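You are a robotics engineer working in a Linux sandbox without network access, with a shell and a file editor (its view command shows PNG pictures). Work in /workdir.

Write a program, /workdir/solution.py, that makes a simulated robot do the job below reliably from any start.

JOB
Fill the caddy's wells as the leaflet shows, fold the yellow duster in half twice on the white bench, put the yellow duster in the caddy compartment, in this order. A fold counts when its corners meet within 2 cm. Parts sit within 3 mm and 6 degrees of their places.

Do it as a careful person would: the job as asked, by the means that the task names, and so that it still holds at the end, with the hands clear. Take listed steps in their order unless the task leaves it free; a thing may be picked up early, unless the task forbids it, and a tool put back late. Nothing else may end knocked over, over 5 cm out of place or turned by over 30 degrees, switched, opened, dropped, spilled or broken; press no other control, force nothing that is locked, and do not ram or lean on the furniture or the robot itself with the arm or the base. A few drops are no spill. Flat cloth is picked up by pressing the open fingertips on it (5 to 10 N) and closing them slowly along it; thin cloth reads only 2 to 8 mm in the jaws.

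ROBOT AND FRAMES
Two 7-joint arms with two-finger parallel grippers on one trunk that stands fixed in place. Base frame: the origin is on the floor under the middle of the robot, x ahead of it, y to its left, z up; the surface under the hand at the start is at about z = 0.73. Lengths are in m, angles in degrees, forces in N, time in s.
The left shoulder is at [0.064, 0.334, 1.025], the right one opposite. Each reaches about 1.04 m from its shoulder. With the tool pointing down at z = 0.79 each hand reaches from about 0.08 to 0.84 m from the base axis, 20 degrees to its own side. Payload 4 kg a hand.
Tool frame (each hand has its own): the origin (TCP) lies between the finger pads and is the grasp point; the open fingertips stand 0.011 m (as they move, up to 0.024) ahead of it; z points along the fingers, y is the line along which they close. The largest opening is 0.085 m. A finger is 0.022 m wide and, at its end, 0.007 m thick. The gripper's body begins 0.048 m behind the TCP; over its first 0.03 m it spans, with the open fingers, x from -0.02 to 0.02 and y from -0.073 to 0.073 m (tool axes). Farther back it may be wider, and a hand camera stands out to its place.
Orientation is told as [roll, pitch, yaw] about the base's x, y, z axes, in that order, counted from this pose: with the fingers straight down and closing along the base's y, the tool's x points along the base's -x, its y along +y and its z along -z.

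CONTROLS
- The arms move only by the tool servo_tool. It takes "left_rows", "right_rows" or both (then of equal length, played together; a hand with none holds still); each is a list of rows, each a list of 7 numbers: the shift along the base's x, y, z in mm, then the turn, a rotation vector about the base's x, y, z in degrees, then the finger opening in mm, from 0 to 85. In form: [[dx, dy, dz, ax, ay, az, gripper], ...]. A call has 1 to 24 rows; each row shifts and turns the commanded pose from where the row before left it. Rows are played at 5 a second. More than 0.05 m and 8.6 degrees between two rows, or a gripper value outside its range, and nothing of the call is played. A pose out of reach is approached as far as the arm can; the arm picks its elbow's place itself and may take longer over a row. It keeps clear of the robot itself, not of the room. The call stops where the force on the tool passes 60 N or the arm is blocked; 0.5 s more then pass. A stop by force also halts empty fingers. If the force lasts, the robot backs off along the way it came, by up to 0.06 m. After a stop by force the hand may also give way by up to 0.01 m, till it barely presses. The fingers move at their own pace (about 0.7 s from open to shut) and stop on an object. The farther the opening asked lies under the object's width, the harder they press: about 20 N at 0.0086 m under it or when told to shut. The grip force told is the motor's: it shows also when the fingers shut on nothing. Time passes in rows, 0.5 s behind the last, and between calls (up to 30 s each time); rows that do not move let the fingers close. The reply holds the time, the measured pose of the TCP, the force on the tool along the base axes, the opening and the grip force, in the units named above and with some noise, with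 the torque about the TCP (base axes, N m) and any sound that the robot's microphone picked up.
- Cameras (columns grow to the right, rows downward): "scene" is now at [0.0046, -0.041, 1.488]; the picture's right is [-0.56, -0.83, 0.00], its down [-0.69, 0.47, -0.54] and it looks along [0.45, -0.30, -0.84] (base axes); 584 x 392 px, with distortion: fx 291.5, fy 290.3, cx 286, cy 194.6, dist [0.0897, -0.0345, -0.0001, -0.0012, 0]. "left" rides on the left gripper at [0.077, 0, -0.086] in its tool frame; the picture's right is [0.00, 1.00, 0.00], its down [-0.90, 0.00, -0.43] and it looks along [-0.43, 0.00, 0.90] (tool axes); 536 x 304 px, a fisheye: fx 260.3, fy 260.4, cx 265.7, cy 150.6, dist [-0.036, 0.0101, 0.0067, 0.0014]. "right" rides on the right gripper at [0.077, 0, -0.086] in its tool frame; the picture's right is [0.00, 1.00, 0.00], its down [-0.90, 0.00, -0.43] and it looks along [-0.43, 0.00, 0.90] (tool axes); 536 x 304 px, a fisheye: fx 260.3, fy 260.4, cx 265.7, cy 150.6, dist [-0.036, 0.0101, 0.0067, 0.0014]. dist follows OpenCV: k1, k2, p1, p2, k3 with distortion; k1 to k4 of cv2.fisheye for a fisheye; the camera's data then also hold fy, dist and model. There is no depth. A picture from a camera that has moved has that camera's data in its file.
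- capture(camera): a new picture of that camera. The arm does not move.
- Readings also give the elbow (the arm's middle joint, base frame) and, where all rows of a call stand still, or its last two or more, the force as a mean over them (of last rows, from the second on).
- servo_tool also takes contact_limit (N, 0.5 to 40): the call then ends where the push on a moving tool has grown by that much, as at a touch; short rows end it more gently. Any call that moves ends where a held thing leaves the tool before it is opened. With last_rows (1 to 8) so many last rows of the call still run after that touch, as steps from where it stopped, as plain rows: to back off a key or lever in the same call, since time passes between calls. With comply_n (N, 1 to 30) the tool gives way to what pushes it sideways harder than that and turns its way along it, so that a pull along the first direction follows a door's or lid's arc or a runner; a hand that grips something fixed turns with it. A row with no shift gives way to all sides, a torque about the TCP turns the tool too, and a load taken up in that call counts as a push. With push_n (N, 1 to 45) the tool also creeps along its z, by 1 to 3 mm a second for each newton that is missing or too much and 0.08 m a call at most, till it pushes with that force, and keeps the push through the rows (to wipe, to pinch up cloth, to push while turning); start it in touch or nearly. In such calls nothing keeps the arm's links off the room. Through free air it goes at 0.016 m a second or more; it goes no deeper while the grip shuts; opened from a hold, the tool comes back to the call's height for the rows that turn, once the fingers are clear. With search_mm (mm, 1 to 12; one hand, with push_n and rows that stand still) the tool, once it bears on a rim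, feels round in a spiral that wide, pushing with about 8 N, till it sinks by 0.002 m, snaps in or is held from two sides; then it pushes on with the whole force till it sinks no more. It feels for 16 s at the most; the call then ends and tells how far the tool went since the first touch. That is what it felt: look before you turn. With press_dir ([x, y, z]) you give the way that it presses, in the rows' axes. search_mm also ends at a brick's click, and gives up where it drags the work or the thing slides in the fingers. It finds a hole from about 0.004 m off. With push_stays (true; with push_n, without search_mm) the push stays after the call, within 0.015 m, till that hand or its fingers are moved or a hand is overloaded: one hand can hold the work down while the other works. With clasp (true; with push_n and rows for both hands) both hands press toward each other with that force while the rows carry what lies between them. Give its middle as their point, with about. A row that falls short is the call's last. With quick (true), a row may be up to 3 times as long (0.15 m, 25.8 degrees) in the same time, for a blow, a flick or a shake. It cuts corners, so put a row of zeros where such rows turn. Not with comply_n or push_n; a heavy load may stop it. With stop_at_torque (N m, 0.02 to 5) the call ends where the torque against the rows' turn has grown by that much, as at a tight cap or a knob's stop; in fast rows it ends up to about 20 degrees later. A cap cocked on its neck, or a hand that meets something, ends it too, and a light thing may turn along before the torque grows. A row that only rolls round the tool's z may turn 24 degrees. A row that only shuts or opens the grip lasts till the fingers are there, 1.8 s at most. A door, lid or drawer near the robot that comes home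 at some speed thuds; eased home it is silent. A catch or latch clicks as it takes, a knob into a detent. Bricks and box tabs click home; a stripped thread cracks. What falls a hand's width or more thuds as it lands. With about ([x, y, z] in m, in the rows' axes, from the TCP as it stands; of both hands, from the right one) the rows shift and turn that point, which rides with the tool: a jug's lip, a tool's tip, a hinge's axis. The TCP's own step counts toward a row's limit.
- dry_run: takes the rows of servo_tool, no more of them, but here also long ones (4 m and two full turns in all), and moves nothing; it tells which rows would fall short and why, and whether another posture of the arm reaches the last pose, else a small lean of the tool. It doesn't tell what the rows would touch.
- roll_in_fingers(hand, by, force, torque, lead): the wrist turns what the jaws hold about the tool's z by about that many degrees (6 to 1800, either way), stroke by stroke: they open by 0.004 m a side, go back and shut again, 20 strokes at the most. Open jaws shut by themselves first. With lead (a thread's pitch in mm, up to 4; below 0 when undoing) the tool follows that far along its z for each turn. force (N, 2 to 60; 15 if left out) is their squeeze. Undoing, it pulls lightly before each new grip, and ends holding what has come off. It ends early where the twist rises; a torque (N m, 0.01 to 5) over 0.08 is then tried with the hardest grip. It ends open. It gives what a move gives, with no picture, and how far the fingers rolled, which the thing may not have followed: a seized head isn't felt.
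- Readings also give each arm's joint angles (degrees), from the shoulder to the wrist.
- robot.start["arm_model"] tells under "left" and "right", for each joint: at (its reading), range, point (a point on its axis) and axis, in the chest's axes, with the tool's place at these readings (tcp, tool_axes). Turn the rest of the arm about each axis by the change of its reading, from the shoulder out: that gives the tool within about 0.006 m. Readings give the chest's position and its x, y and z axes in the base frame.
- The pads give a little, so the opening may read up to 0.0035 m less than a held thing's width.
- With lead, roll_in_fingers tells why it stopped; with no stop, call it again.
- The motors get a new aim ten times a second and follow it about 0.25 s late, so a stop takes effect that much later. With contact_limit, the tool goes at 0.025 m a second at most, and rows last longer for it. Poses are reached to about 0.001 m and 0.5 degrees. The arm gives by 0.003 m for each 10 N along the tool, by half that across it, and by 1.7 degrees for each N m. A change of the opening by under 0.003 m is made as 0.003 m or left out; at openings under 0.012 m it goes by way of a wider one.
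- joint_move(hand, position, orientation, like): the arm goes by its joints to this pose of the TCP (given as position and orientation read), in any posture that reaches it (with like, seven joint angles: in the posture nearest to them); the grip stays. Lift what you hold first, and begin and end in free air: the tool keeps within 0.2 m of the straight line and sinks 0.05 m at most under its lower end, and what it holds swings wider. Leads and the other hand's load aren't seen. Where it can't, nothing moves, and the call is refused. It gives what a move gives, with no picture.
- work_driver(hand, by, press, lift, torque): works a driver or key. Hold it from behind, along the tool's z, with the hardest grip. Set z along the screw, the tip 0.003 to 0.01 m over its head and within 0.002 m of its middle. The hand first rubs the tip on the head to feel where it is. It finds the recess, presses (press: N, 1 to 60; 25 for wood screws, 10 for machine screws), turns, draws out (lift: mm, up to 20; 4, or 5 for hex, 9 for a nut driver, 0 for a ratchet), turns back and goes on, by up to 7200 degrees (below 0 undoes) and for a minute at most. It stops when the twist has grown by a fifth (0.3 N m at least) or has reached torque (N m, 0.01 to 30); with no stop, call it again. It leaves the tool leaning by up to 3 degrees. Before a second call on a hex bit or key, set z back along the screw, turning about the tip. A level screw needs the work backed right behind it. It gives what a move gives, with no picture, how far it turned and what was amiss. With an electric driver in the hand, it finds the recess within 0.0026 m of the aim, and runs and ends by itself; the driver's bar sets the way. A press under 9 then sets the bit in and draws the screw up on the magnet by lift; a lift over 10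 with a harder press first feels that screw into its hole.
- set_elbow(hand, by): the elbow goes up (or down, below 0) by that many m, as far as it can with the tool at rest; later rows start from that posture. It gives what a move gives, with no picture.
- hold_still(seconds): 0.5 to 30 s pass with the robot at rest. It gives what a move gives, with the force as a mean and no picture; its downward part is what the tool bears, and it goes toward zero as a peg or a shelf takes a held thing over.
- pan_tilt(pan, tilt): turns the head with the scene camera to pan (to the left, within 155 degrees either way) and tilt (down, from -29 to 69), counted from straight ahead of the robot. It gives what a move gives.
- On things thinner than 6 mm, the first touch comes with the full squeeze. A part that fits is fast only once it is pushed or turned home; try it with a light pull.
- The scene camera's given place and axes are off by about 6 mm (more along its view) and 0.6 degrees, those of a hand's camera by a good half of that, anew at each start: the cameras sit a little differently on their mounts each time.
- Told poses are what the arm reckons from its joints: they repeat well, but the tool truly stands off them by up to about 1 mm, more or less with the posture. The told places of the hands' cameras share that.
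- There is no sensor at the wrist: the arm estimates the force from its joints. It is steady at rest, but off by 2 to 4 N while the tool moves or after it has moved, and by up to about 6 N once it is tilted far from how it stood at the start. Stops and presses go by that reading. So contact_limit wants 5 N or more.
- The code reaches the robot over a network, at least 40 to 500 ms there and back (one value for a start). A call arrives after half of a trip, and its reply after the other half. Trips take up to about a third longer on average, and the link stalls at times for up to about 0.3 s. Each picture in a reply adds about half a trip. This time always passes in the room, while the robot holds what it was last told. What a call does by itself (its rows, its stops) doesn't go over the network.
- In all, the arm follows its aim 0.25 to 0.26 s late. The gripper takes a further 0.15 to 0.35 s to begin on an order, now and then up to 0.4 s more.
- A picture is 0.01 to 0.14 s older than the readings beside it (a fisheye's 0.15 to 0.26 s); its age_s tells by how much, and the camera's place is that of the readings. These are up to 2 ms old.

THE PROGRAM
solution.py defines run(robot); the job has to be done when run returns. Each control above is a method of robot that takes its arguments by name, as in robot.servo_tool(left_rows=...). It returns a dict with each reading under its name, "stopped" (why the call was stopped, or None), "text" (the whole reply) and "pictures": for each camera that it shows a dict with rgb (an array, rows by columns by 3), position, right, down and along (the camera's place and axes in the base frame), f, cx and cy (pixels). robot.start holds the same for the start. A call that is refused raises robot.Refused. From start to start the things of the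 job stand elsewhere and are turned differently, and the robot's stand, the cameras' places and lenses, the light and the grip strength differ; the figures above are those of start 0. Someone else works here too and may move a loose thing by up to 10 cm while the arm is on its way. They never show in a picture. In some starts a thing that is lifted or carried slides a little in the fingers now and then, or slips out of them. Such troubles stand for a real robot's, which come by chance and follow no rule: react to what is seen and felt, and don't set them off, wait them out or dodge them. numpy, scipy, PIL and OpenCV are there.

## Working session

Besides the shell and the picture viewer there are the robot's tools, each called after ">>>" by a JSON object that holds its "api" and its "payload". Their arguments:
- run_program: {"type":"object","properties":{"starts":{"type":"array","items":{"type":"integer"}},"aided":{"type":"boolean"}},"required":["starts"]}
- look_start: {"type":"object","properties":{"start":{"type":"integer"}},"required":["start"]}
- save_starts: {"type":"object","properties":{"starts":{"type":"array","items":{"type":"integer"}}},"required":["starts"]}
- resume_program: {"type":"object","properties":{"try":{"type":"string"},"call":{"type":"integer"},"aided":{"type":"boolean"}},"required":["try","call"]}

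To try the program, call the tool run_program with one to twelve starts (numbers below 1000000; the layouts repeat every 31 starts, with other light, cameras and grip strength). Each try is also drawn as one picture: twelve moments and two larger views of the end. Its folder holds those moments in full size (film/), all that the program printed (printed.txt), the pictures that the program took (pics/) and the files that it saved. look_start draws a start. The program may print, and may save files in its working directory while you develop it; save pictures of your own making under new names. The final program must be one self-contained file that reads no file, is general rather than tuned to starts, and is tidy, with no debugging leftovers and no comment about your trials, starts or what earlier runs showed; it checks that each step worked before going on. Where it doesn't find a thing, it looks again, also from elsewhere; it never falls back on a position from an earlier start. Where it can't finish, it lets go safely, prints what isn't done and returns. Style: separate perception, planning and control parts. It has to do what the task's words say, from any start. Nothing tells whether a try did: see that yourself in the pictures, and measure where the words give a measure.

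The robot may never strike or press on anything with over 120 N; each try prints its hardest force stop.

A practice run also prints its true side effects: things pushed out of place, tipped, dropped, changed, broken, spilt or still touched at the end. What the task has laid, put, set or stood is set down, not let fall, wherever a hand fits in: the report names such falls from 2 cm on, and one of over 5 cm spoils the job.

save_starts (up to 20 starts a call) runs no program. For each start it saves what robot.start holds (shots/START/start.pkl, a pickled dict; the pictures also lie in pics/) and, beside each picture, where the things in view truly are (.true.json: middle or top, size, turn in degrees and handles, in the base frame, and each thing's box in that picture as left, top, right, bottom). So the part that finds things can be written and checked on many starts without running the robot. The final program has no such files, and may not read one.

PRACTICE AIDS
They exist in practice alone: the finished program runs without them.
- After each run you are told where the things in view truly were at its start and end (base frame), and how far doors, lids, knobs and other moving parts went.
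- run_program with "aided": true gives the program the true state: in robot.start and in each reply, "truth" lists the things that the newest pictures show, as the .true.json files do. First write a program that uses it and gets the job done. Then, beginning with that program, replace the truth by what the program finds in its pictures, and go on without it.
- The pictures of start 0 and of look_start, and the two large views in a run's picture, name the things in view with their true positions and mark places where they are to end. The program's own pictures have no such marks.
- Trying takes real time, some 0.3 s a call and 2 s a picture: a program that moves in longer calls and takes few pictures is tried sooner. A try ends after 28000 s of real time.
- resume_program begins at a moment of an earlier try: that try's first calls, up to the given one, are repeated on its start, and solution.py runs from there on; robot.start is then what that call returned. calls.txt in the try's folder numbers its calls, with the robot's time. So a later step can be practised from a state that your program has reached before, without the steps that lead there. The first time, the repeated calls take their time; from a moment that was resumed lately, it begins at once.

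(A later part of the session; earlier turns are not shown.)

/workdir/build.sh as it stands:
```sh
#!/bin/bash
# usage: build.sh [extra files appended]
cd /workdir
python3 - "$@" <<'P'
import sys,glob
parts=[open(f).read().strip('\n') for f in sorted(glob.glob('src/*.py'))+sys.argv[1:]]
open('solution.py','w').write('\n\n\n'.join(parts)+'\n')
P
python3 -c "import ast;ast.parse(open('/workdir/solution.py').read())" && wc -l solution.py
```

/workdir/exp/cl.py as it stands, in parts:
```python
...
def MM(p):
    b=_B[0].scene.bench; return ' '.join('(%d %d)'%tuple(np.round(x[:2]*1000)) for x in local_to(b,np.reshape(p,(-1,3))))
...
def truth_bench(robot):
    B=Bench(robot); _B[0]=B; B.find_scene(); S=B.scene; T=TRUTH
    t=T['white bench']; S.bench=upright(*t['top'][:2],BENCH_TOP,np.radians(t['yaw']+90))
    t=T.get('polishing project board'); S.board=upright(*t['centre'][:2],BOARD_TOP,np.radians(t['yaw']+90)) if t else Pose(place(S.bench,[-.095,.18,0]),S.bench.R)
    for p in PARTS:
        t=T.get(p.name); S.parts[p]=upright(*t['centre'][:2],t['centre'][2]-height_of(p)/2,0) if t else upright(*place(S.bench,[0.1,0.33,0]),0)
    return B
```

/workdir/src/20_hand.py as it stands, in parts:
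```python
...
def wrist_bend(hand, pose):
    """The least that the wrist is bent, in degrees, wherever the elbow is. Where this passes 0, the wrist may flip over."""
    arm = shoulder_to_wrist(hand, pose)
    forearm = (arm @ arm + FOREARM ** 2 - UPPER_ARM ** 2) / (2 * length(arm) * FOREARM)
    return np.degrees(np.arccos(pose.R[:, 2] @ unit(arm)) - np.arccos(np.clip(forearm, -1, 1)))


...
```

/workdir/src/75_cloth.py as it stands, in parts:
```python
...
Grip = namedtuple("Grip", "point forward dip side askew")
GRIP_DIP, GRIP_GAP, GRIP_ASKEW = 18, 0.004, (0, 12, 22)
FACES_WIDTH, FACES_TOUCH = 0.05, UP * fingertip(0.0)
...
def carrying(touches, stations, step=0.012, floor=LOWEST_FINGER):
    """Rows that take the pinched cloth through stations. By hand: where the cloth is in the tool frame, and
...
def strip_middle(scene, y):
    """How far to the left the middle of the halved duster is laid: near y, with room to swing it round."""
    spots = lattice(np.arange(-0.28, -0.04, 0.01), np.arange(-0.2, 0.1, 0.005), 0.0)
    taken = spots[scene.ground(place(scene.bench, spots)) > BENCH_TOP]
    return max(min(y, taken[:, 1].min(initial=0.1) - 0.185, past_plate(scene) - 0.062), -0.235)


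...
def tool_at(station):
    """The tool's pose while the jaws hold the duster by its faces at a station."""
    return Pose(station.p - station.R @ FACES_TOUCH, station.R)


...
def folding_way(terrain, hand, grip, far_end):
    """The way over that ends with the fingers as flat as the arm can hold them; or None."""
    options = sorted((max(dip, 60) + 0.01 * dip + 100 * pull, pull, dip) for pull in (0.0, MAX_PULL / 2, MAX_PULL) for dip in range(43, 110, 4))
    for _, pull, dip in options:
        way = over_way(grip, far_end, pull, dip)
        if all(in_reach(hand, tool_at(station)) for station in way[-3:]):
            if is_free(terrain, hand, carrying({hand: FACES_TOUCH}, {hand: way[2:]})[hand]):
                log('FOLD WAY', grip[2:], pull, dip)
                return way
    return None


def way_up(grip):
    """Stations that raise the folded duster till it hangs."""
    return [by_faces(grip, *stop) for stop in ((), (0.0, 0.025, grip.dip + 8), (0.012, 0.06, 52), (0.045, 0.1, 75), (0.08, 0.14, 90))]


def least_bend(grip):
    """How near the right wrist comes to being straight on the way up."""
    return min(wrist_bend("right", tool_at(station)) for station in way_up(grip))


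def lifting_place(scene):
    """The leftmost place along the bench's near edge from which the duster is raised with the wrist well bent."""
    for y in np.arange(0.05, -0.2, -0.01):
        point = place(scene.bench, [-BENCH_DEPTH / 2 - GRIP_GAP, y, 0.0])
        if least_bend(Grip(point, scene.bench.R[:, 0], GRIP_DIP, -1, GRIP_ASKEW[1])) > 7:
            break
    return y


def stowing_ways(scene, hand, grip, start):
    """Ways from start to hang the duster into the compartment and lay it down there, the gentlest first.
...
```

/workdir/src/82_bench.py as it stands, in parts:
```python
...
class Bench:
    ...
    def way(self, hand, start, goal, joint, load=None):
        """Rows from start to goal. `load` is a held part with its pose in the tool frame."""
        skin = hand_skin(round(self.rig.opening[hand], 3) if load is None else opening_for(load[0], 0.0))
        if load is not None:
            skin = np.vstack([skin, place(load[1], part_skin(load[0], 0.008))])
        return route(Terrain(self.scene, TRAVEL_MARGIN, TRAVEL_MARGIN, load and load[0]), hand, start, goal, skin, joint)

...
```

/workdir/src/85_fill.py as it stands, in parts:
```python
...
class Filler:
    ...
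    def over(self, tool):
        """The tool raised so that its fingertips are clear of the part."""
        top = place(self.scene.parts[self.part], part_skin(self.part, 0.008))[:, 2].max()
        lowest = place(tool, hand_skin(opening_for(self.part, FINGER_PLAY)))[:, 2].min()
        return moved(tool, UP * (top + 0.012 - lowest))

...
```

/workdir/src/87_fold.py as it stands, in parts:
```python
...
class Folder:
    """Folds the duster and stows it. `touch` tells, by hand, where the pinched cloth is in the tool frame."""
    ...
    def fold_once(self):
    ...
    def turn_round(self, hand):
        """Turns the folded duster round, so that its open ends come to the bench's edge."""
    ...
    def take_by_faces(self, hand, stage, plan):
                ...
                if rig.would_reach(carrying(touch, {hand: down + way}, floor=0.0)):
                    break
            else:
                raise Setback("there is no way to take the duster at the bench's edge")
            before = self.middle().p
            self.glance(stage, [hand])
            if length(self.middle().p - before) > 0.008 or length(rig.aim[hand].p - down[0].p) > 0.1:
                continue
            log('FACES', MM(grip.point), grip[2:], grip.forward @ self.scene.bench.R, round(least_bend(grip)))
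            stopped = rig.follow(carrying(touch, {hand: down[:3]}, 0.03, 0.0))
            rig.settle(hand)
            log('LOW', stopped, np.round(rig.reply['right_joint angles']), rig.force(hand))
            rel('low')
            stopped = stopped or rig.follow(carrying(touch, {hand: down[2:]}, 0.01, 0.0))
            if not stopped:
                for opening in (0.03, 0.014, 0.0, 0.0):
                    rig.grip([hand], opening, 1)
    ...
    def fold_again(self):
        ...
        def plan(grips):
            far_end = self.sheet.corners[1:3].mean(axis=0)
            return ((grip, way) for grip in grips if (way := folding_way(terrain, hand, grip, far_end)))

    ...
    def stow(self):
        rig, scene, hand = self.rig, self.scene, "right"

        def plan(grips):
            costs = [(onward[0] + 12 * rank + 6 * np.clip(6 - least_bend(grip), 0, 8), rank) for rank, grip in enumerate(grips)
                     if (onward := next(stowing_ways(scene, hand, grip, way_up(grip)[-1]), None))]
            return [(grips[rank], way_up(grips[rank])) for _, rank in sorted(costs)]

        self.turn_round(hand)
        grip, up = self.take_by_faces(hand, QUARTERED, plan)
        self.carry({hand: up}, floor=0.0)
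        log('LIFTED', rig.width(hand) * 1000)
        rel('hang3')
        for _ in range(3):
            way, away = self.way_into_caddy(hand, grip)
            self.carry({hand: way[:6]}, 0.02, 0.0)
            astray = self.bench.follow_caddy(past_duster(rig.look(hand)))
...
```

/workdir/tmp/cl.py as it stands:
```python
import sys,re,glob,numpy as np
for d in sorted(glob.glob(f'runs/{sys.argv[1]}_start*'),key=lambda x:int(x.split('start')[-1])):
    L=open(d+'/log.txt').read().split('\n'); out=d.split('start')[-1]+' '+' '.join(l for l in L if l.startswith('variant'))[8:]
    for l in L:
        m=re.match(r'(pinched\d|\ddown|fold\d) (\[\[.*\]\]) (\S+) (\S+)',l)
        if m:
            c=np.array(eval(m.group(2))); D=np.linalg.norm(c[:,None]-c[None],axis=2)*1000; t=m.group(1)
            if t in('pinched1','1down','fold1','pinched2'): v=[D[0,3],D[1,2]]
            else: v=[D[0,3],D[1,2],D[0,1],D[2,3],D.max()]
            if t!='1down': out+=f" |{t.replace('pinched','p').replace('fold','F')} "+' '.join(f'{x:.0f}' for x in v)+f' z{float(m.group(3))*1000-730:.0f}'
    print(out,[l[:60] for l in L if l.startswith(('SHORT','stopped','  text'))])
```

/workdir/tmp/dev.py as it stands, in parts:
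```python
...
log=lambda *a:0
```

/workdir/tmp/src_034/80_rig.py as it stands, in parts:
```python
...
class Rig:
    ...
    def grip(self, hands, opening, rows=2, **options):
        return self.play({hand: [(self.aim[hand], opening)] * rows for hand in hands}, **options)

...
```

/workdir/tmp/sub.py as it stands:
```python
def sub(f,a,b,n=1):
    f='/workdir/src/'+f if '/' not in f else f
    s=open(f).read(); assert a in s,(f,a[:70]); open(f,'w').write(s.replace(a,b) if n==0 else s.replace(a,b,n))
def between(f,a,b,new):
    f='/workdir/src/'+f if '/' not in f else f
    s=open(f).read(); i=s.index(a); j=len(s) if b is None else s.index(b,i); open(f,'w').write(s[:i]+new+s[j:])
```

```bash
cd /workdir; cat > tmp/e.py <<'E'
from sub import *
sub('src/75_cloth.py','''def least_bend(grip):
    """How near the right wrist comes to being straight on the way up."""
    return min(wrist_bend("right", tool_at(station)) for station in way_up(grip))
''','''def least_bend(stations):
    """How near the right wrist comes to being straight along a way with the duster held by its faces."""
    return min(wrist_bend("right", pose) for pose in carrying({"right": FACES_TOUCH}, {"right": stations}, 0.03, 0.0)["right"])


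def best_first(options):
    """Pairs of a grip and its way on, from such pairs with their costs. A wrist that gets straight swerves or flips over."""
    costs = [cost + 12 * rank + 6 * np.clip(SAFE_BEND - least_bend(way), 0, 20) for rank, (cost, _, way) in enumerate(options)]
    return [options[k][1:] for k in np.argsort(costs)]
''')
sub('src/75_cloth.py','least_bend(Grip(point, scene.bench.R[:, 0], GRIP_DIP, -1, GRIP_ASKEW[1])) > 7','least_bend(way_up(Grip(point, scene.bench.R[:, 0], GRIP_DIP, -1, GRIP_ASKEW[1]))) > SAFE_BEND')
sub('src/75_cloth.py','GRIP_DIP, GRIP_GAP, GRIP_ASKEW = 18, 0.004, (0, 12, 22)','GRIP_DIP, GRIP_GAP, GRIP_ASKEW, SAFE_BEND = 18, 0.004, (0, 12, 22), 6')
sub('src/75_cloth.py','return max(min(y, taken','return max(min(y, -0.15, taken')
sub('src/75_cloth.py',"                log('FOLD WAY', grip[2:], pull, dip)\n","")
sub('src/87_fold.py','return ((grip, way) for grip in grips if (way := folding_way(terrain, hand, grip, far_end)))','return best_first([(0, grip, way) for grip in grips if (way := folding_way(terrain, hand, grip, far_end))])')
between('src/87_fold.py','            costs = [(onward[0]','        self.turn_round(hand)','''            return best_first([(onward[0], grip, way_up(grip)) for grip in grips
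                               if (onward := next(stowing_ways(scene, hand, grip, way_up(grip)[-1]), None))])

''')
sub('src/87_fold.py',"round(least_bend(grip)))","round(least_bend(way)), MM(way[-1].p), round(np.degrees(np.arcsin(-way[-1].R[2, 2]))))")
E
PYTHONPATH=tmp python3 tmp/e.py; grep -n "def stow" -A12 src/87_fold.py; cat exp/c1.py; cat tmp/smoke.py | head -60
```

```text
286:    def stow(self):
287-        rig, scene, hand = self.rig, self.scene, "right"
288-
289-        def plan(grips):
290-            return best_first([(onward[0], grip, way_up(grip)) for grip in grips
291-                               if (onward := next(stowing_ways(scene, hand, grip, way_up(grip)[-1]), None))])
292-
293-        self.turn_round(hand)
294-        grip, up = self.take_by_faces(hand, QUARTERED, plan)
295-        self.carry({hand: up}, floor=0.0)
296-        log('LIFTED', rig.width(hand) * 1000)
297-        rel('hang3')
298-        for _ in range(3):
VAR={0:(-0.17,6,1),1:(-0.18,6,0),17:(-0.17,3,1),12:(-0.18,10,1),
     2:(-0.17,6,1),3:(-0.18,6,1),5:(-0.17,6,0),6:(-0.18,3,0),10:(-0.17,10,0),13:(-0.18,10,1),28:(-0.17,3,1),19:(-0.18,6,1)}
RIDGE_END,SLIDE_N,WITH_DRAG=VAR[START%31]
def run2(robot):
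    log('VAR',VAR[START%31]); B=truth_bench(robot); F=Folder(B)
    F.fold_once(); F.fold_again(); F.stow(); log('DONE')
from plan import *
import dev,fake
dev.log=lambda *a:None; dev.rel=lambda *a:print(a[0],end=' '); dev.MM=lambda p:0
class Fk(fake.Fake):
    def servo_tool(s,**a):
        o=super().servo_tool(**a)
        for h in HANDS: o[h+'_gripper_width']=max(o[h+'_gripper_width'],0.004)
        return o
for s in map(int,sys.argv[1:]):
    B=Bench(Fk(s)); B.scene=sc=truth_scene(s); sc.filled=list(PARTS); sc.move_caddy(sc.caddy); B.calibrated=set(HANDS); F=Folder(B); ys=strip_middle(sc,-0.125)+.056; n={HALVED:0,QUARTERED:0,FLAT:0,STOWED:0}
    def find(stage,near):
        B.use('right'); B.look_over(near,BENCH_TOP,(-0.035,0,.2)); n[stage]+=1
        c={HALVED:[-.17,ys-.04,0]}.get(stage) if n[stage]<2 else None
        c=local_to(sc.bench,near)*[1,1,0] if c is None else c
        F.sheet=Sheet(place(sc.bench,DIAGONALS*[stage.depth/2,stage.width/2,0]+c),np.ones(4,bool),None)
    F.find=find; F.glance=lambda *a:None; dev.flanks=lambda *a:np.zeros(2); B.rig.look=lambda c:None; B.follow_caddy=lambda v:0.0
    F.fold_once(); F.fold_again(); F.stow(); print(s,round(B.rig.reply['time']))
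```

```bash
cd /workdir; cat > exp/c1.py <<'E'
def run2(robot):
    B=truth_bench(robot); F=Folder(B)
    F.fold_once(); F.fold_again(); F.stow(); log('DONE')
E
time python3 tmp/smoke.py 3 28 0 2>&1 | tail; ./build.sh exp/dbg.py exp/cl.py exp/c1.py
```

```text
  File "/workdir/src/87_fold.py", line 301, in stow
    astray = self.bench.follow_caddy(past_duster(rig.look(hand)))
                                     ~~~~~~~~~~~^^^^^^^^^^^^^^^^
  File "/workdir/src/57_duster.py", line 23, in past_duster
    yellow = cv2.morphologyEx((yellowness(view) > 0.5).astype(np.uint8), cv2.MORPH_OPEN, np.ones((5, 5), np.uint8))
                               ~~~~~~~~~~^^^^^^
  File "/workdir/src/57_duster.py", line 18, in yellowness
    return np.clip(likeness(view.colour, YELLOW, 0.9) * 3 - 0.25, 0, 1)
                            ^^^^^^^^^^^
AttributeError: 'NoneType' object has no attribute 'colour'
2628 solution.py
real	0m3.950s
user	0m3.935s
sys	0m0.220s
```

```bash
cd /workdir; sed -i 's/dev.MM=lambda p:0/dev.MM=lambda p:0; dev.past_duster=lambda v:v/' tmp/smoke.py; time python3 tmp/smoke.py 3 28 0 2>&1 | tail -4
```

```text
dragged flat pinched fold1 swung dragged low clamped laid2 fold2 twisted low clamped hang3 laid end 3 202
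dragged flat pinched fold1 swung dragged low clamped laid2 fold2 twisted low clamped hang3 laid end 28 196
dragged flat pinched fold1 swung dragged low clamped laid2 fold2 twisted low clamped hang3 laid end 0 205
real	0m11.191s
user	0m10.893s
sys	0m0.480s
```

>>> {"api": "run_program", "payload": {"starts": [3,28,10,21,18,2,7,5,16,13,29,6], "aided": true}}

```text
start 3: the program ran to its end; ended at 366 s after 205 calls; force stops 0; side effects: none; picture: runs/038_start3/film.png
truly, at the start (base frame, m): wooden caddy middle [0.499, 0.15, 0.752], turned -45.0 degrees; green wax pot middle [0.642, 0.446, 0.752], turned -157.0 degrees; orange polish bottle middle [0.726, 0.141, 0.768], turned 148.0 degrees; blue polish bottle middle [0.539, 0.412, 0.768], turned 24.0 degrees; white swab tube middle [0.697, 0.222, 0.773], turned -72.0 degrees; red buffing brush middle [0.6, 0.298, 0.775], turned -128.0 degrees; yellow duster middle [0.758, -0.025, 0.73], its own corners [[0.575, -0.023, 0.731], [0.749, -0.202, 0.731], [0.932, -0.029, 0.731], [0.758, 0.151, 0.731]], 100% lying open; white bench top [0.724, 0.12, 0.73], turned -45.0 degrees; caddy compartment top [0.481, 0.132, 0.745], turned -45.0 degrees; polishing project board middle [0.53, 0.18, 0.734], turned -45.0 degrees; light switch rocker middle [0.802, 0.448, 1.193], turned to 7.0 degrees (shut -7.0, open 7.0); polishing kit leaflet middle [0.836, 0.275, 0.863], turned -45.0 degrees; door lever middle [0.573, 0.731, 1.021], turned to -0.0 degrees (shut 0.0, open 40.0)
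truly, at the end (base frame, m): wooden caddy middle [0.499, 0.15, 0.752], turned -45.0 degrees; green wax pot middle [0.642, 0.446, 0.752], turned -157.0 degrees; orange polish bottle middle [0.726, 0.141, 0.768], turned 148.0 degrees; blue polish bottle middle [0.539, 0.412, 0.768], turned 24.0 degrees; white swab tube middle [0.697, 0.222, 0.773], turned -71.0 degrees; red buffing brush middle [0.6, 0.298, 0.775], turned -128.0 degrees; yellow duster middle [0.465, 0.144, 0.755], its own corners [[0.492, 0.035, 0.746], [0.473, 0.084, 0.745], [0.413, 0.123, 0.746], [0.502, 0.04, 0.746]], 34% lying open; white bench top [0.724, 0.12, 0.73], turned -45.0 degrees; caddy compartment top [0.481, 0.132, 0.745], turned -45.0 degrees; polishing project board middle [0.53, 0.18, 0.734], turned -45.0 degrees; door middle [0.369, 0.935, 0.999], turned to 0.0 degrees (shut 0.0, open 100.0); polishing kit leaflet middle [0.836, 0.275, 0.863], turned -45.0 degrees; door lever middle [0.573, 0.731, 1.021], turned to -0.0 degrees (shut 0.0, open 40.0)
truly, parts that move: light switch rocker turns from -7 (shut) to 7 (open) degrees: 7 at the start, 7 to 7 on the way, 7 at the end; door lever turns from 0 (shut) to 40 (open) degrees: -0 at the start, -0 to -0 on the way, -0 at the end; door turns from 0 (shut) to 100 (open) degrees: 0 at the start, 0 to 0 on the way, 0 at the end

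start 28: the program ran to its end; ended at 369 s after 191 calls; force stops 0; side effects: none; picture: runs/038_start28/film.png
truly, at the start (base frame, m): wooden caddy middle [0.418, 0.131, 0.752], turned -135.0 degrees; green wax pot middle [0.509, 0.294, 0.761], turned 111.0 degrees; orange polish bottle middle [0.558, 0.24, 0.777], turned -136.0 degrees; blue polish bottle middle [0.447, 0.354, 0.777], turned -46.0 degrees; white swab tube middle [0.526, 0.382, 0.764], turned 10.0 degrees; red buffing brush middle [0.638, 0.127, 0.766], turned -71.0 degrees; yellow duster middle [0.687, -0.025, 0.73], its own corners [[0.504, -0.023, 0.731], [0.678, -0.202, 0.731], [0.861, -0.029, 0.731], [0.688, 0.151, 0.731]], 100% lying open; white bench top [0.653, 0.12, 0.73], turned -45.0 degrees; caddy compartment top [0.399, 0.15, 0.745], turned -135.0 degrees; polishing kit leaflet middle [0.766, 0.275, 0.863], turned -45.0 degrees; light switch rocker middle [0.731, 0.448, 1.193], turned to 7.0 degrees (shut -7.0, open 7.0); polishing project board middle [0.428, 0.184, 0.734], turned -46.0 degrees; door lever middle [0.503, 0.731, 1.021], turned to -0.0 degrees (shut 0.0, open 40.0)
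truly, at the end (base frame, m): wooden caddy middle [0.418, 0.131, 0.752], turned -135.0 degrees; green wax pot middle [0.509, 0.294, 0.761], turned 111.0 degrees; orange polish bottle middle [0.558, 0.24, 0.777], turned -136.0 degrees; blue polish bottle middle [0.447, 0.354, 0.777], turned -46.0 degrees; white swab tube middle [0.526, 0.382, 0.764], turned 10.0 degrees; red buffing brush middle [0.638, 0.127, 0.766], turned -71.0 degrees; yellow duster middle [0.388, 0.148, 0.751], its own corners [[0.304, 0.136, 0.748], [0.302, 0.14, 0.747], [0.307, 0.141, 0.746], [0.316, 0.138, 0.749]], 27% lying open; white bench top [0.653, 0.12, 0.73], turned -45.0 degrees; caddy compartment top [0.399, 0.15, 0.745], turned -135.0 degrees; polishing project board middle [0.428, 0.184, 0.734], turned -46.0 degrees; door middle [0.298, 0.935, 0.999], turned to 0.0 degrees (shut 0.0, open 100.0); door lever middle [0.503, 0.731, 1.021], turned to -0.0 degrees (shut 0.0, open 40.0); polishing kit leaflet middle [0.766, 0.275, 0.863], turned -45.0 degrees
truly, parts that move: light switch rocker turns from -7 (shut) to 7 (open) degrees: 7 at the start, 7 to 7 on the way, 7 at the end; door lever turns from 0 (shut) to 40 (open) degrees: -0 at the start, -0 to -0 on the way, -0 at the end; door turns from 0 (shut) to 100 (open) degrees: 0 at the start, 0 to 0 on the way, 0 at the end

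start 10: the program ran to its end; ended at 326 s after 190 calls; force stops 0; side effects: none; picture: runs/038_start10/film.png
truly, at the start (base frame, m): wooden caddy middle [0.483, 0.09, 0.752], turned 137.0 degrees; green wax pot middle [0.581, 0.247, 0.761], turned 18.0 degrees; orange polish bottle middle [0.729, 0.122, 0.768], turned -156.0 degrees; blue polish bottle middle [0.477, 0.358, 0.768], turned -59.0 degrees; white swab tube middle [0.554, 0.303, 0.773], turned 163.0 degrees; red buffing brush middle [0.559, 0.419, 0.766], turned 62.0 degrees; yellow duster middle [0.732, -0.137, 0.73], its own corners [[0.549, -0.132, 0.731], [0.719, -0.314, 0.731], [0.905, -0.144, 0.731], [0.735, 0.038, 0.731]], 100% lying open; white bench top [0.689, 0.085, 0.73], turned -45.0 degrees; caddy compartment top [0.501, 0.109, 0.745], turned 137.0 degrees; polishing project board middle [0.494, 0.145, 0.734], turned -45.0 degrees; light switch rocker middle [0.766, 0.413, 1.193], turned to 7.0 degrees (shut -7.0, open 7.0); polishing kit leaflet middle [0.801, 0.239, 0.863], turned -45.0 degrees
truly, at the end (base frame, m): wooden caddy middle [0.483, 0.09, 0.752], turned 137.0 degrees; green wax pot middle [0.581, 0.247, 0.761], turned 18.0 degrees; orange polish bottle middle [0.729, 0.122, 0.768], turned -156.0 degrees; blue polish bottle middle [0.477, 0.358, 0.768], turned -59.0 degrees; white swab tube middle [0.554, 0.303, 0.773], turned 163.0 degrees; red buffing brush middle [0.559, 0.419, 0.766], turned 62.0 degrees; yellow duster middle [0.486, 0.123, 0.752], its own corners [[0.525, 0.019, 0.746], [0.434, 0.075, 0.747], [0.433, 0.077, 0.746], [0.523, 0.027, 0.747]], 30% lying open; white bench top [0.689, 0.085, 0.73], turned -45.0 degrees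; caddy compartment top [0.501, 0.109, 0.745], turned 137.0 degrees; polishing project board middle [0.494, 0.145, 0.734], turned -45.0 degrees; door middle [0.334, 0.899, 0.999], turned to 0.0 degrees (shut 0.0, open 100.0); polishing kit leaflet middle [0.801, 0.239, 0.863], turned -45.0 degrees; door lever middle [0.538, 0.695, 1.021], turned to -0.0 degrees (shut 0.0, open 40.0)
truly, parts that move: light switch rocker turns from -7 (shut) to 7 (open) degrees: 7 at the start, 7 to 7 on the way, 7 at the end; door turns from 0 (shut) to 100 (open) degrees: 0 at the start, 0 to 0 on the way, 0 at the end; door lever turns from 0 (shut) to 40 (open) degrees: -0 at the start, -0 to -0 on the way, -0 at the end

start 21: the program ran to its end; ended at 245 s after 164 calls; force stops 0; side effects: none; picture: runs/038_start21/film.png
truly, at the start (base frame, m): wooden caddy middle [0.413, 0.077, 0.752], turned -45.0 degrees; green wax pot middle [0.507, 0.248, 0.761], turned -44.0 degrees; orange polish bottle middle [0.616, 0.138, 0.777], turned 50.0 degrees; blue polish bottle middle [0.558, 0.166, 0.777], turned -67.0 degrees; white swab tube middle [0.682, 0.038, 0.765], turned -12.0 degrees; red buffing brush middle [0.658, 0.092, 0.766], turned 158.0 degrees; yellow duster middle [0.687, -0.095, 0.73], its own corners [[0.504, -0.093, 0.731], [0.678, -0.273, 0.731], [0.861, -0.099, 0.731], [0.688, 0.08, 0.731]], 100% lying open; white bench top [0.653, 0.049, 0.73], turned -45.0 degrees; caddy compartment top [0.395, 0.058, 0.745], turned -45.0 degrees; polishing project board middle [0.444, 0.107, 0.734], turned -45.0 degrees; polishing kit leaflet middle [0.756, 0.201, 0.863], turned -45.0 degrees; door lever middle [0.503, 0.66, 1.021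], turned to -0.0 degrees (shut 0.0, open 40.0)
truly, at the end (base frame, m): wooden caddy middle [0.413, 0.077, 0.752], turned -45.0 degrees; green wax pot middle [0.507, 0.248, 0.761], turned -44.0 degrees; orange polish bottle middle [0.616, 0.138, 0.777], turned 50.0 degrees; blue polish bottle middle [0.558, 0.166, 0.777], turned -67.0 degrees; white swab tube middle [0.668, 0.027, 0.765], turned -10.0 degrees; red buffing brush middle [0.658, 0.092, 0.766], turned 158.0 degrees; yellow duster middle [0.687, -0.093, 0.731], its own corners [[0.508, -0.092, 0.731], [0.685, -0.267, 0.731], [0.859, -0.089, 0.731], [0.671, 0.068, 0.731]], 100% lying open; white bench top [0.653, 0.049, 0.73], turned -45.0 degrees; caddy compartment top [0.395, 0.058, 0.745], turned -45.0 degrees; polishing project board middle [0.444, 0.107, 0.734], turned -45.0 degrees; polishing kit leaflet middle [0.756, 0.201, 0.863], turned -45.0 degrees; primer can middle [1.021, -0.007, 0.809], turned -60.0 degrees; silicone tub middle [1.134, -0.149, 0.78], turned -31.0 degrees
truly, parts that move: door lever turns from 0 (shut) to 40 (open) degrees: -0 at the start, -0 to -0 on the way, -0 at the end

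start 18: the program ran to its end; ended at 279 s after 170 calls; force stops 0; side effects: none; picture: runs/038_start18/film.png
truly, at the start (base frame, m): wooden caddy middle [0.409, 0.07, 0.752], turned -46.0 degrees; green wax pot middle [0.683, 0.08, 0.752], turned 112.0 degrees; orange polish bottle middle [0.57, 0.144, 0.777], turned -16.0 degrees; blue polish bottle middle [0.566, 0.379, 0.768], turned -81.0 degrees; white swab tube middle [0.508, 0.328, 0.764], turned -12.0 degrees; red buffing brush middle [0.463, 0.264, 0.775], turned 22.0 degrees; yellow duster middle [0.687, -0.095, 0.73], its own corners [[0.504, -0.093, 0.731], [0.678, -0.273, 0.731], [0.861, -0.099, 0.731], [0.688, 0.08, 0.73]], 100% lying open; white bench top [0.653, 0.049, 0.73], turned -45.0 degrees; caddy compartment top [0.39, 0.051, 0.745], turned -46.0 degrees; polishing project board middle [0.44, 0.099, 0.734], turned -46.0 degrees; polishing kit leaflet middle [0.766, 0.204, 0.863], turned -45.0 degrees; door lever middle [0.503, 0.66, 1.021], turned to -0.0 degrees (shut 0.0, open 40.0)
truly, at the end (base frame, m): wooden caddy middle [0.409, 0.07, 0.752], turned -46.0 degrees; green wax pot middle [0.67, 0.064, 0.752], turned 86.0 degrees; orange polish bottle middle [0.57, 0.144, 0.777], turned -16.0 degrees; blue polish bottle middle [0.566, 0.379, 0.768], turned -81.0 degrees; white swab tube middle [0.508, 0.328, 0.764], turned -12.0 degrees; red buffing brush middle [0.463, 0.264, 0.775], turned 22.0 degrees; yellow duster middle [0.393, 0.042, 0.751], its own corners [[0.397, -0.044, 0.747], [0.395, -0.041, 0.746], [0.396, -0.036, 0.746], [0.397, -0.034, 0.749]], 26% lying open; white bench top [0.653, 0.049, 0.73], turned -45.0 degrees; caddy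 compartment top [0.39, 0.051, 0.745], turned -46.0 degrees; polishing project board middle [0.44, 0.099, 0.734], turned -46.0 degrees; door lever middle [0.503, 0.66, 1.021], turned to -0.0 degrees (shut 0.0, open 40.0); polishing kit leaflet middle [0.766, 0.204, 0.863], turned -45.0 degrees
truly, parts that move: door lever turns from 0 (shut) to 40 (open) degrees: -0 at the start, -0 to -0 on the way, -0 at the end; light switch rocker turns from -7 (shut) to 7 (open) degrees: 7 at the start, 7 to 7 on the way, 7 at the end

start 2: the program ran to its end; ended at 308 s after 192 calls; force stops 0; side effects: none; picture: runs/038_start2/film.png
truly, at the start (base frame, m): wooden caddy middle [0.429, 0.079, 0.752], turned -45.0 degrees; green wax pot middle [0.595, 0.13, 0.761], turned 44.0 degrees; orange polish bottle middle [0.691, 0.091, 0.769], turned 111.0 degrees; blue polish bottle middle [0.387, 0.252, 0.768], turned -53.0 degrees; white swab tube middle [0.528, 0.381, 0.764], turned 61.0 degrees; red buffing brush middle [0.641, 0.055, 0.766], turned 117.0 degrees; yellow duster middle [0.687, -0.095, 0.73], its own corners [[0.504, -0.093, 0.731], [0.678, -0.273, 0.731], [0.861, -0.099, 0.731], [0.688, 0.08, 0.73]], 100% lying open; white bench top [0.653, 0.049, 0.73], turned -45.0 degrees; caddy compartment top [0.41, 0.061, 0.745], turned -45.0 degrees; polishing project board middle [0.459, 0.11, 0.734], turned -45.0 degrees; polishing kit leaflet middle [0.766, 0.204, 0.863], turned -45.0 degrees; door lever middle [0.503, 0.66, 1.021], turned to -0.0 degrees (shut 0.0, open 40.0)
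truly, at the end (base frame, m): wooden caddy middle [0.429, 0.079, 0.752], turned -45.0 degrees; green wax pot middle [0.595, 0.13, 0.761], turned 44.0 degrees; orange polish bottle middle [0.691, 0.09, 0.768], turned 111.0 degrees; blue polish bottle middle [0.387, 0.252, 0.768], turned -53.0 degrees; white swab tube middle [0.528, 0.381, 0.764], turned 61.0 degrees; red buffing brush middle [0.641, 0.055, 0.766], turned 117.0 degrees; yellow duster middle [0.413, 0.05, 0.752], its own corners [[0.419, -0.033, 0.747], [0.415, -0.032, 0.746], [0.418, -0.032, 0.746], [0.413, -0.022, 0.749]], 26% lying open; white bench top [0.653, 0.049, 0.73], turned -45.0 degrees; caddy compartment top [0.41, 0.061, 0.745], turned -45.0 degrees; polishing project board middle [0.459, 0.11, 0.734], turned -45.0 degrees; door lever middle [0.503, 0.66, 1.021], turned to -0.0 degrees (shut 0.0, open 40.0); light switch rocker middle [0.731, 0.377, 1.193], turned to 7.0 degrees (shut -7.0, open 7.0); polishing kit leaflet middle [0.766, 0.204, 0.863], turned -45.0 degrees
truly, parts that move: door lever turns from 0 (shut) to 40 (open) degrees: -0 at the start, -0 to -0 on the way, -0 at the end; light switch rocker turns from -7 (shut) to 7 (open) degrees: 7 at the start, 7 to 7 on the way, 7 at the end

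start 7: the program ran to its end; ended at 302 s after 167 calls; force stops 0; side effects: none; picture: runs/038_start7/film.png
truly, at the start (base frame, m): wooden caddy middle [0.445, 0.058, 0.752], turned -44.0 degrees; green wax pot middle [0.743, 0.022, 0.753], turned -23.0 degrees; orange polish bottle middle [0.685, 0.061, 0.768], turned -157.0 degrees; blue polish bottle middle [0.476, 0.245, 0.777], turned -67.0 degrees; white swab tube middle [0.607, 0.146, 0.773], turned -44.0 degrees; red buffing brush middle [0.582, 0.331, 0.766], turned -157.0 degrees; yellow duster middle [0.723, -0.131, 0.73], its own corners [[0.54, -0.129, 0.731], [0.713, -0.308, 0.731], [0.897, -0.135, 0.731], [0.723, 0.045, 0.73]], 100% lying open; white bench top [0.689, 0.014, 0.73], turned -45.0 degrees; caddy compartment top [0.427, 0.04, 0.745], turned -44.0 degrees; polishing project board middle [0.474, 0.09, 0.734], turned -44.0 degrees; polishing kit leaflet middle [0.801, 0.169, 0.863], turned -45.0 degrees; door lever middle [0.538, 0.625, 1.021], turned to -0.0 degrees (shut 0.0, open 40.0)
truly, at the end (base frame, m): wooden caddy middle [0.445, 0.058, 0.752], turned -44.0 degrees; green wax pot middle [0.671, -0.028, 0.752], turned -33.0 degrees; orange polish bottle middle [0.685, 0.061, 0.768], turned -157.0 degrees; blue polish bottle middle [0.476, 0.244, 0.777], turned -67.0 degrees; white swab tube middle [0.607, 0.146, 0.773], turned -44.0 degrees; red buffing brush middle [0.582, 0.331, 0.766], turned -157.0 degrees; yellow duster middle [0.43, 0.032, 0.752], its own corners [[0.448, -0.048, 0.749], [0.44, -0.054, 0.747], [0.44, -0.051, 0.746], [0.444, -0.037, 0.749]], 27% lying open; white bench top [0.689, 0.014, 0.73], turned -45.0 degrees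; caddy compartment top [0.427, 0.04, 0.745], turned -44.0 degrees; polishing project board middle [0.474, 0.09, 0.734], turned -44.0 degrees; door lever middle [0.538, 0.625, 1.021], turned to -0.0 degrees (shut 0.0, open 40.0); polishing kit leaflet middle [0.801, 0.169, 0.863], turned -45.0 degrees; light switch rocker middle [0.766, 0.342, 1.193], turned to 7.0 degrees (shut -7.0, open 7.0); door middle [0.334, 0.829, 0.999], turned to 0.0 degrees (shut 0.0, open 100.0)
truly, parts that move: door lever turns from 0 (shut) to 40 (open) degrees: -0 at the start, -0 to -0 on the way, -0 at the end; door turns from 0 (shut) to 100 (open) degrees: 0 at the start, 0 to 0 on the way, 0 at the end; light switch rocker turns from -7 (shut) to 7 (open) degrees: 7 at the start, 7 to 7 on the way, 7 at the end

start 5: the program ran to its end; ended at 312 s after 189 calls; force stops 0; side effects: none; picture: runs/038_start5/film.png
truly, at the start (base frame, m): wooden caddy middle [0.524, -0.027, 0.752], turned 52.0 degrees; green wax pot middle [0.4, 0.176, 0.761], turned -137.0 degrees; orange polish bottle middle [0.674, 0.102, 0.777], turned -123.0 degrees; blue polish bottle middle [0.454, 0.232, 0.777], turned -1.0 degrees; white swab tube middle [0.554, 0.341, 0.764], turned 157.0 degrees; red buffing brush middle [0.437, 0.125, 0.775], turned -113.0 degrees; yellow duster middle [0.723, -0.131, 0.73], its own corners [[0.54, -0.129, 0.731], [0.713, -0.308, 0.731], [0.897, -0.135, 0.731], [0.723, 0.045, 0.731]], 100% lying open; white bench top [0.689, 0.014, 0.73], turned -45.0 degrees; caddy compartment top [0.545, -0.043, 0.745], turned 52.0 degrees; light switch rocker middle [0.766, 0.342, 1.193], turned to 7.0 degrees (shut -7.0, open 7.0); polishing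 project board middle [0.479, 0.078, 0.734], turned -46.0 degrees; polishing kit leaflet middle [0.801, 0.169, 0.863], turned -45.0 degrees; door lever middle [0.538, 0.625, 1.021], turned to -0.0 degrees (shut 0.0, open 40.0)
truly, at the end (base frame, m): wooden caddy middle [0.524, -0.027, 0.752], turned 52.0 degrees; green wax pot middle [0.4, 0.176, 0.761], turned -137.0 degrees; orange polish bottle middle [0.674, 0.102, 0.777], turned -123.0 degrees; blue polish bottle middle [0.454, 0.232, 0.777], turned -1.0 degrees; white swab tube middle [0.554, 0.341, 0.764], turned 157.0 degrees; red buffing brush middle [0.437, 0.125, 0.775], turned -113.0 degrees; yellow duster middle [0.546, -0.049, 0.751], its own corners [[0.463, -0.069, 0.748], [0.463, -0.067, 0.747], [0.467, -0.066, 0.746], [0.474, -0.068, 0.749]], 26% lying open; white bench top [0.689, 0.014, 0.73], turned -45.0 degrees; caddy compartment top [0.545, -0.043, 0.745], turned 52.0 degrees; polishing project board middle [0.479, 0.078, 0.734], turned -46.0 degrees; door lever middle [0.538, 0.625, 1.021], turned to -0.0 degrees (shut 0.0, open 40.0); polishing kit leaflet middle [0.801, 0.169, 0.863], turned -45.0 degrees; light switch rocker middle [0.766, 0.342, 1.193], turned to 7.0 degrees (shut -7.0, open 7.0); door middle [0.334, 0.829, 0.999], turned to 0.0 degrees (shut 0.0, open 100.0)
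truly, parts that move: light switch rocker turns from -7 (shut) to 7 (open) degrees: 7 at the start, 7 to 7 on the way, 7 at the end; door lever turns from 0 (shut) to 40 (open) degrees: -0 at the start, -0 to -0 on the way, -0 at the end; door turns from 0 (shut) to 100 (open) degrees: 0 at the start, 0 to 0 on the way, 0 at the end

start 16: the program ran to its end; ended at 302 s after 169 calls; force stops 0; side effects: none; picture: runs/038_start16/film.png
truly, at the start (base frame, m): wooden caddy middle [0.482, 0.051, 0.752], turned -49.0 degrees; green wax pot middle [0.592, 0.264, 0.761], turned -133.0 degrees; orange polish bottle middle [0.727, 0.129, 0.777], turned 131.0 degrees; blue polish bottle middle [0.514, 0.272, 0.777], turned 147.0 degrees; white swab tube middle [0.588, 0.335, 0.743], turned -45.0 degrees; red buffing brush middle [0.613, 0.168, 0.775], turned 152.0 degrees; yellow duster middle [0.756, -0.168, 0.73], its own corners [[0.573, -0.18, 0.731], [0.76, -0.346, 0.731], [0.929, -0.159, 0.731], [0.743, 0.006, 0.731]], 100% lying open; white bench top [0.724, 0.049, 0.73], turned -45.0 degrees; caddy compartment top [0.463, 0.034, 0.745], turned -49.0 degrees; polishing project board middle [0.53, 0.11, 0.734], turned -45.0 degrees
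truly, at the end (base frame, m): wooden caddy middle [0.482, 0.051, 0.752], turned -49.0 degrees; green wax pot middle [0.592, 0.264, 0.761], turned -133.0 degrees; orange polish bottle middle [0.727, 0.129, 0.777], turned 131.0 degrees; blue polish bottle middle [0.514, 0.272, 0.777], turned 147.0 degrees; white swab tube middle [0.588, 0.335, 0.743], turned -45.0 degrees; red buffing brush middle [0.613, 0.168, 0.775], turned 152.0 degrees; yellow duster middle [0.462, 0.025, 0.751], its own corners [[0.468, -0.06, 0.747], [0.465, -0.06, 0.747], [0.465, -0.057, 0.746], [0.468, -0.048, 0.749]], 26% lying open; white bench top [0.724, 0.049, 0.73], turned -45.0 degrees; caddy compartment top [0.463, 0.034, 0.745], turned -49.0 degrees; polishing project board middle [0.53, 0.11, 0.734], turned -45.0 degrees; door middle [0.369, 0.864, 0.999], turned to 0.0 degrees (shut 0.0, open 100.0); door lever middle [0.573, 0.66, 1.021], turned to -0.0 degrees (shut 0.0, open 40.0); polishing kit leaflet middle [0.836, 0.204, 0.863], turned -45.0 degrees
truly, parts that move: door turns from 0 (shut) to 100 (open) degrees: 0 at the start, 0 to 0 on the way, 0 at the end; door lever turns from 0 (shut) to 40 (open) degrees: -0 at the start, -0 to -0 on the way, -0 at the end

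start 13: the program ran to its end; ended at 305 s after 190 calls; force stops 0; side effects: none; picture: runs/038_start13/film.png
truly, at the start (base frame, m): wooden caddy middle [0.457, -0.042, 0.752], turned -37.0 degrees; green wax pot middle [0.618, 0.072, 0.761], turned 21.0 degrees; orange polish bottle middle [0.717, 0.004, 0.768], turned -50.0 degrees; blue polish bottle middle [0.511, 0.173, 0.777], turned -45.0 degrees; white swab tube middle [0.524, 0.262, 0.764], turned -98.0 degrees; red buffing brush middle [0.609, 0.258, 0.766], turned -169.0 degrees; yellow duster middle [0.74, -0.233, 0.73], its own corners [[0.558, -0.212, 0.731], [0.712, -0.408, 0.731], [0.912, -0.254, 0.731], [0.758, -0.058, 0.731]], 100% lying open; white bench top [0.689, -0.057, 0.73], turned -45.0 degrees; caddy compartment top [0.441, -0.063, 0.745], turned -37.0 degrees; polishing project board middle [0.494, 0.004, 0.734], turned -45.0 degrees; door lever middle [0.538, 0.554, 1.021], turned to -0.0 degrees (shut 0.0, open 40.0); polishing kit leaflet middle [0.801, 0.098, 0.863], turned -45.0 degrees
truly, at the end (base frame, m): wooden caddy middle [0.457, -0.042, 0.752], turned -37.0 degrees; green wax pot middle [0.618, 0.072, 0.761], turned 21.0 degrees; orange polish bottle middle [0.717, 0.004, 0.768], turned -50.0 degrees; blue polish bottle middle [0.511, 0.173, 0.777], turned -45.0 degrees; white swab tube middle [0.524, 0.262, 0.764], turned -98.0 degrees; red buffing brush middle [0.609, 0.258, 0.766], turned -169.0 degrees; yellow duster middle [0.441, -0.072, 0.751], its own corners [[0.466, -0.152, 0.747], [0.462, -0.153, 0.747], [0.462, -0.15, 0.746], [0.461, -0.143, 0.748]], 26% lying open; white bench top [0.689, -0.057, 0.73], turned -45.0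 degrees; caddy compartment top [0.441, -0.063, 0.745], turned -37.0 degrees; polishing project board middle [0.494, 0.004, 0.734], turned -45.0 degrees; door lever middle [0.538, 0.554, 1.021], turned to -0.0 degrees (shut 0.0, open 40.0); polishing kit leaflet middle [0.801, 0.098, 0.863], turned -45.0 degrees; light switch rocker middle [0.766, 0.271, 1.193], turned to 7.0 degrees (shut -7.0, open 7.0)
truly, parts that move: door lever turns from 0 (shut) to 40 (open) degrees: -0 at the start, -0 to -0 on the way, -0 at the end; light switch rocker turns from -7 (shut) to 7 (open) degrees: 7 at the start, 7 to 7 on the way, 7 at the end

start 29: the program ran to its end; ended at 333 s after 185 calls; force stops 0; side effects: none; picture: runs/038_start29/film.png
truly, at the start (base frame, m): wooden caddy middle [0.426, 0.068, 0.752], turned -44.0 degrees; green wax pot middle [0.523, 0.212, 0.761], turned 27.0 degrees; orange polish bottle middle [0.625, 0.118, 0.777], turned -44.0 degrees; blue polish bottle middle [0.472, 0.3, 0.777], turned 149.0 degrees; white swab tube middle [0.391, 0.268, 0.764], turned 51.0 degrees; red buffing brush middle [0.666, 0.072, 0.766], turned -152.0 degrees; yellow duster middle [0.734, -0.149, 0.73], its own corners [[0.552, -0.129, 0.731], [0.707, -0.325, 0.731], [0.906, -0.171, 0.731], [0.752, 0.025, 0.731]], 100% lying open; white bench top [0.653, 0.049, 0.73], turned -45.0 degrees; caddy compartment top [0.408, 0.05, 0.745], turned -44.0 degrees; polishing project board middle [0.456, 0.099, 0.734], turned -44.0 degrees; polishing kit leaflet middle [0.76, 0.202, 0.863], turned -44.0 degrees; door lever middle [0.502, 0.66, 1.021], turned to -0.0 degrees (shut 0.0, open 40.0)
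truly, at the end (base frame, m): wooden caddy middle [0.426, 0.068, 0.752], turned -44.0 degrees; green wax pot middle [0.523, 0.212, 0.761], turned 27.0 degrees; orange polish bottle middle [0.625, 0.118, 0.777], turned -44.0 degrees; blue polish bottle middle [0.472, 0.3, 0.777], turned 149.0 degrees; white swab tube middle [0.391, 0.268, 0.764], turned 51.0 degrees; red buffing brush middle [0.666, 0.072, 0.766], turned -152.0 degrees; yellow duster middle [0.406, 0.04, 0.752], its own corners [[0.419, -0.045, 0.747], [0.42, -0.044, 0.746], [0.42, -0.04, 0.746], [0.416, -0.034, 0.749]], 26% lying open; caddy compartment top [0.408, 0.05, 0.745], turned -44.0 degrees; polishing project board middle [0.456, 0.099, 0.734], turned -44.0 degrees; door lever middle [0.502, 0.66, 1.021], turned to -0.0 degrees (shut 0.0, open 40.0); light switch rocker middle [0.731, 0.377, 1.193], turned to 7.0 degrees (shut -7.0, open 7.0); polishing kit leaflet middle [0.76, 0.202, 0.863], turned -44.0 degrees
truly, parts that move: door lever turns from 0 (shut) to 40 (open) degrees: -0 at the start, -0 to -0 on the way, -0 at the end; light switch rocker turns from -7 (shut) to 7 (open) degrees: 7 at the start, 7 to 7 on the way, 7 at the end

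start 6: the program ran to its end; ended at 263 s after 166 calls; force stops 0; side effects: none; picture: runs/038_start6/film.png
truly, at the start (base frame, m): wooden caddy middle [0.395, 0.069, 0.752], turned -139.0 degrees; green wax pot middle [0.518, 0.237, 0.761], turned -45.0 degrees; orange polish bottle middle [0.68, 0.077, 0.744], turned 38.0 degrees; blue polish bottle middle [0.637, 0.041, 0.768], turned -30.0 degrees; white swab tube middle [0.513, 0.354, 0.764], turned 151.0 degrees; red buffing brush middle [0.574, 0.421, 0.766], turned 15.0 degrees; yellow duster middle [0.696, -0.146, 0.73], its own corners [[0.514, -0.165, 0.731], [0.707, -0.323, 0.731], [0.869, -0.13, 0.731], [0.676, 0.027, 0.731]], 100% lying open; white bench top [0.653, 0.049, 0.73], turned -45.0 degrees; caddy compartment top [0.378, 0.089, 0.745], turned -139.0 degrees; polishing project board middle [0.459, 0.11, 0.734], turned -45.0 degrees; polishing kit leaflet middle [0.766, 0.204, 0.863], turned -45.0 degrees; door lever middle [0.503, 0.66, 1.021], turned to -0.0 degrees (shut 0.0, open 40.0)
truly, at the end (base frame, m): wooden caddy middle [0.395, 0.069, 0.752], turned -139.0 degrees; green wax pot middle [0.518, 0.237, 0.761], turned -45.0 degrees; orange polish bottle middle [0.68, 0.077, 0.744], turned 38.0 degrees; blue polish bottle middle [0.637, 0.041, 0.768], turned -30.0 degrees; white swab tube middle [0.513, 0.354, 0.764], turned 151.0 degrees; red buffing brush middle [0.574, 0.421, 0.766], turned 15.0 degrees; yellow duster middle [0.37, 0.09, 0.752], its own corners [[0.283, 0.088, 0.747], [0.286, 0.094, 0.747], [0.289, 0.094, 0.746], [0.293, 0.087, 0.748]], 25% lying open; white bench top [0.653, 0.049, 0.73], turned -45.0 degrees; caddy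 compartment top [0.377, 0.089, 0.745], turned -139.0 degrees; polishing project board middle [0.459, 0.11, 0.734], turned -45.0 degrees; door lever middle [0.503, 0.66, 1.021], turned to -0.0 degrees (shut 0.0, open 40.0); polishing kit leaflet middle [0.766, 0.204, 0.863], turned -45.0 degrees; light switch rocker middle [0.731, 0.377, 1.193], turned to 7.0 degrees (shut -7.0, open 7.0)
truly, parts that move: door lever turns from 0 (shut) to 40 (open) degrees: -0 at the start, -0 to -0 on the way, -0 at the end; light switch rocker turns from -7 (shut) to 7 (open) degrees: 7 at the start, 7 to 7 on the way, 7 at the end
```

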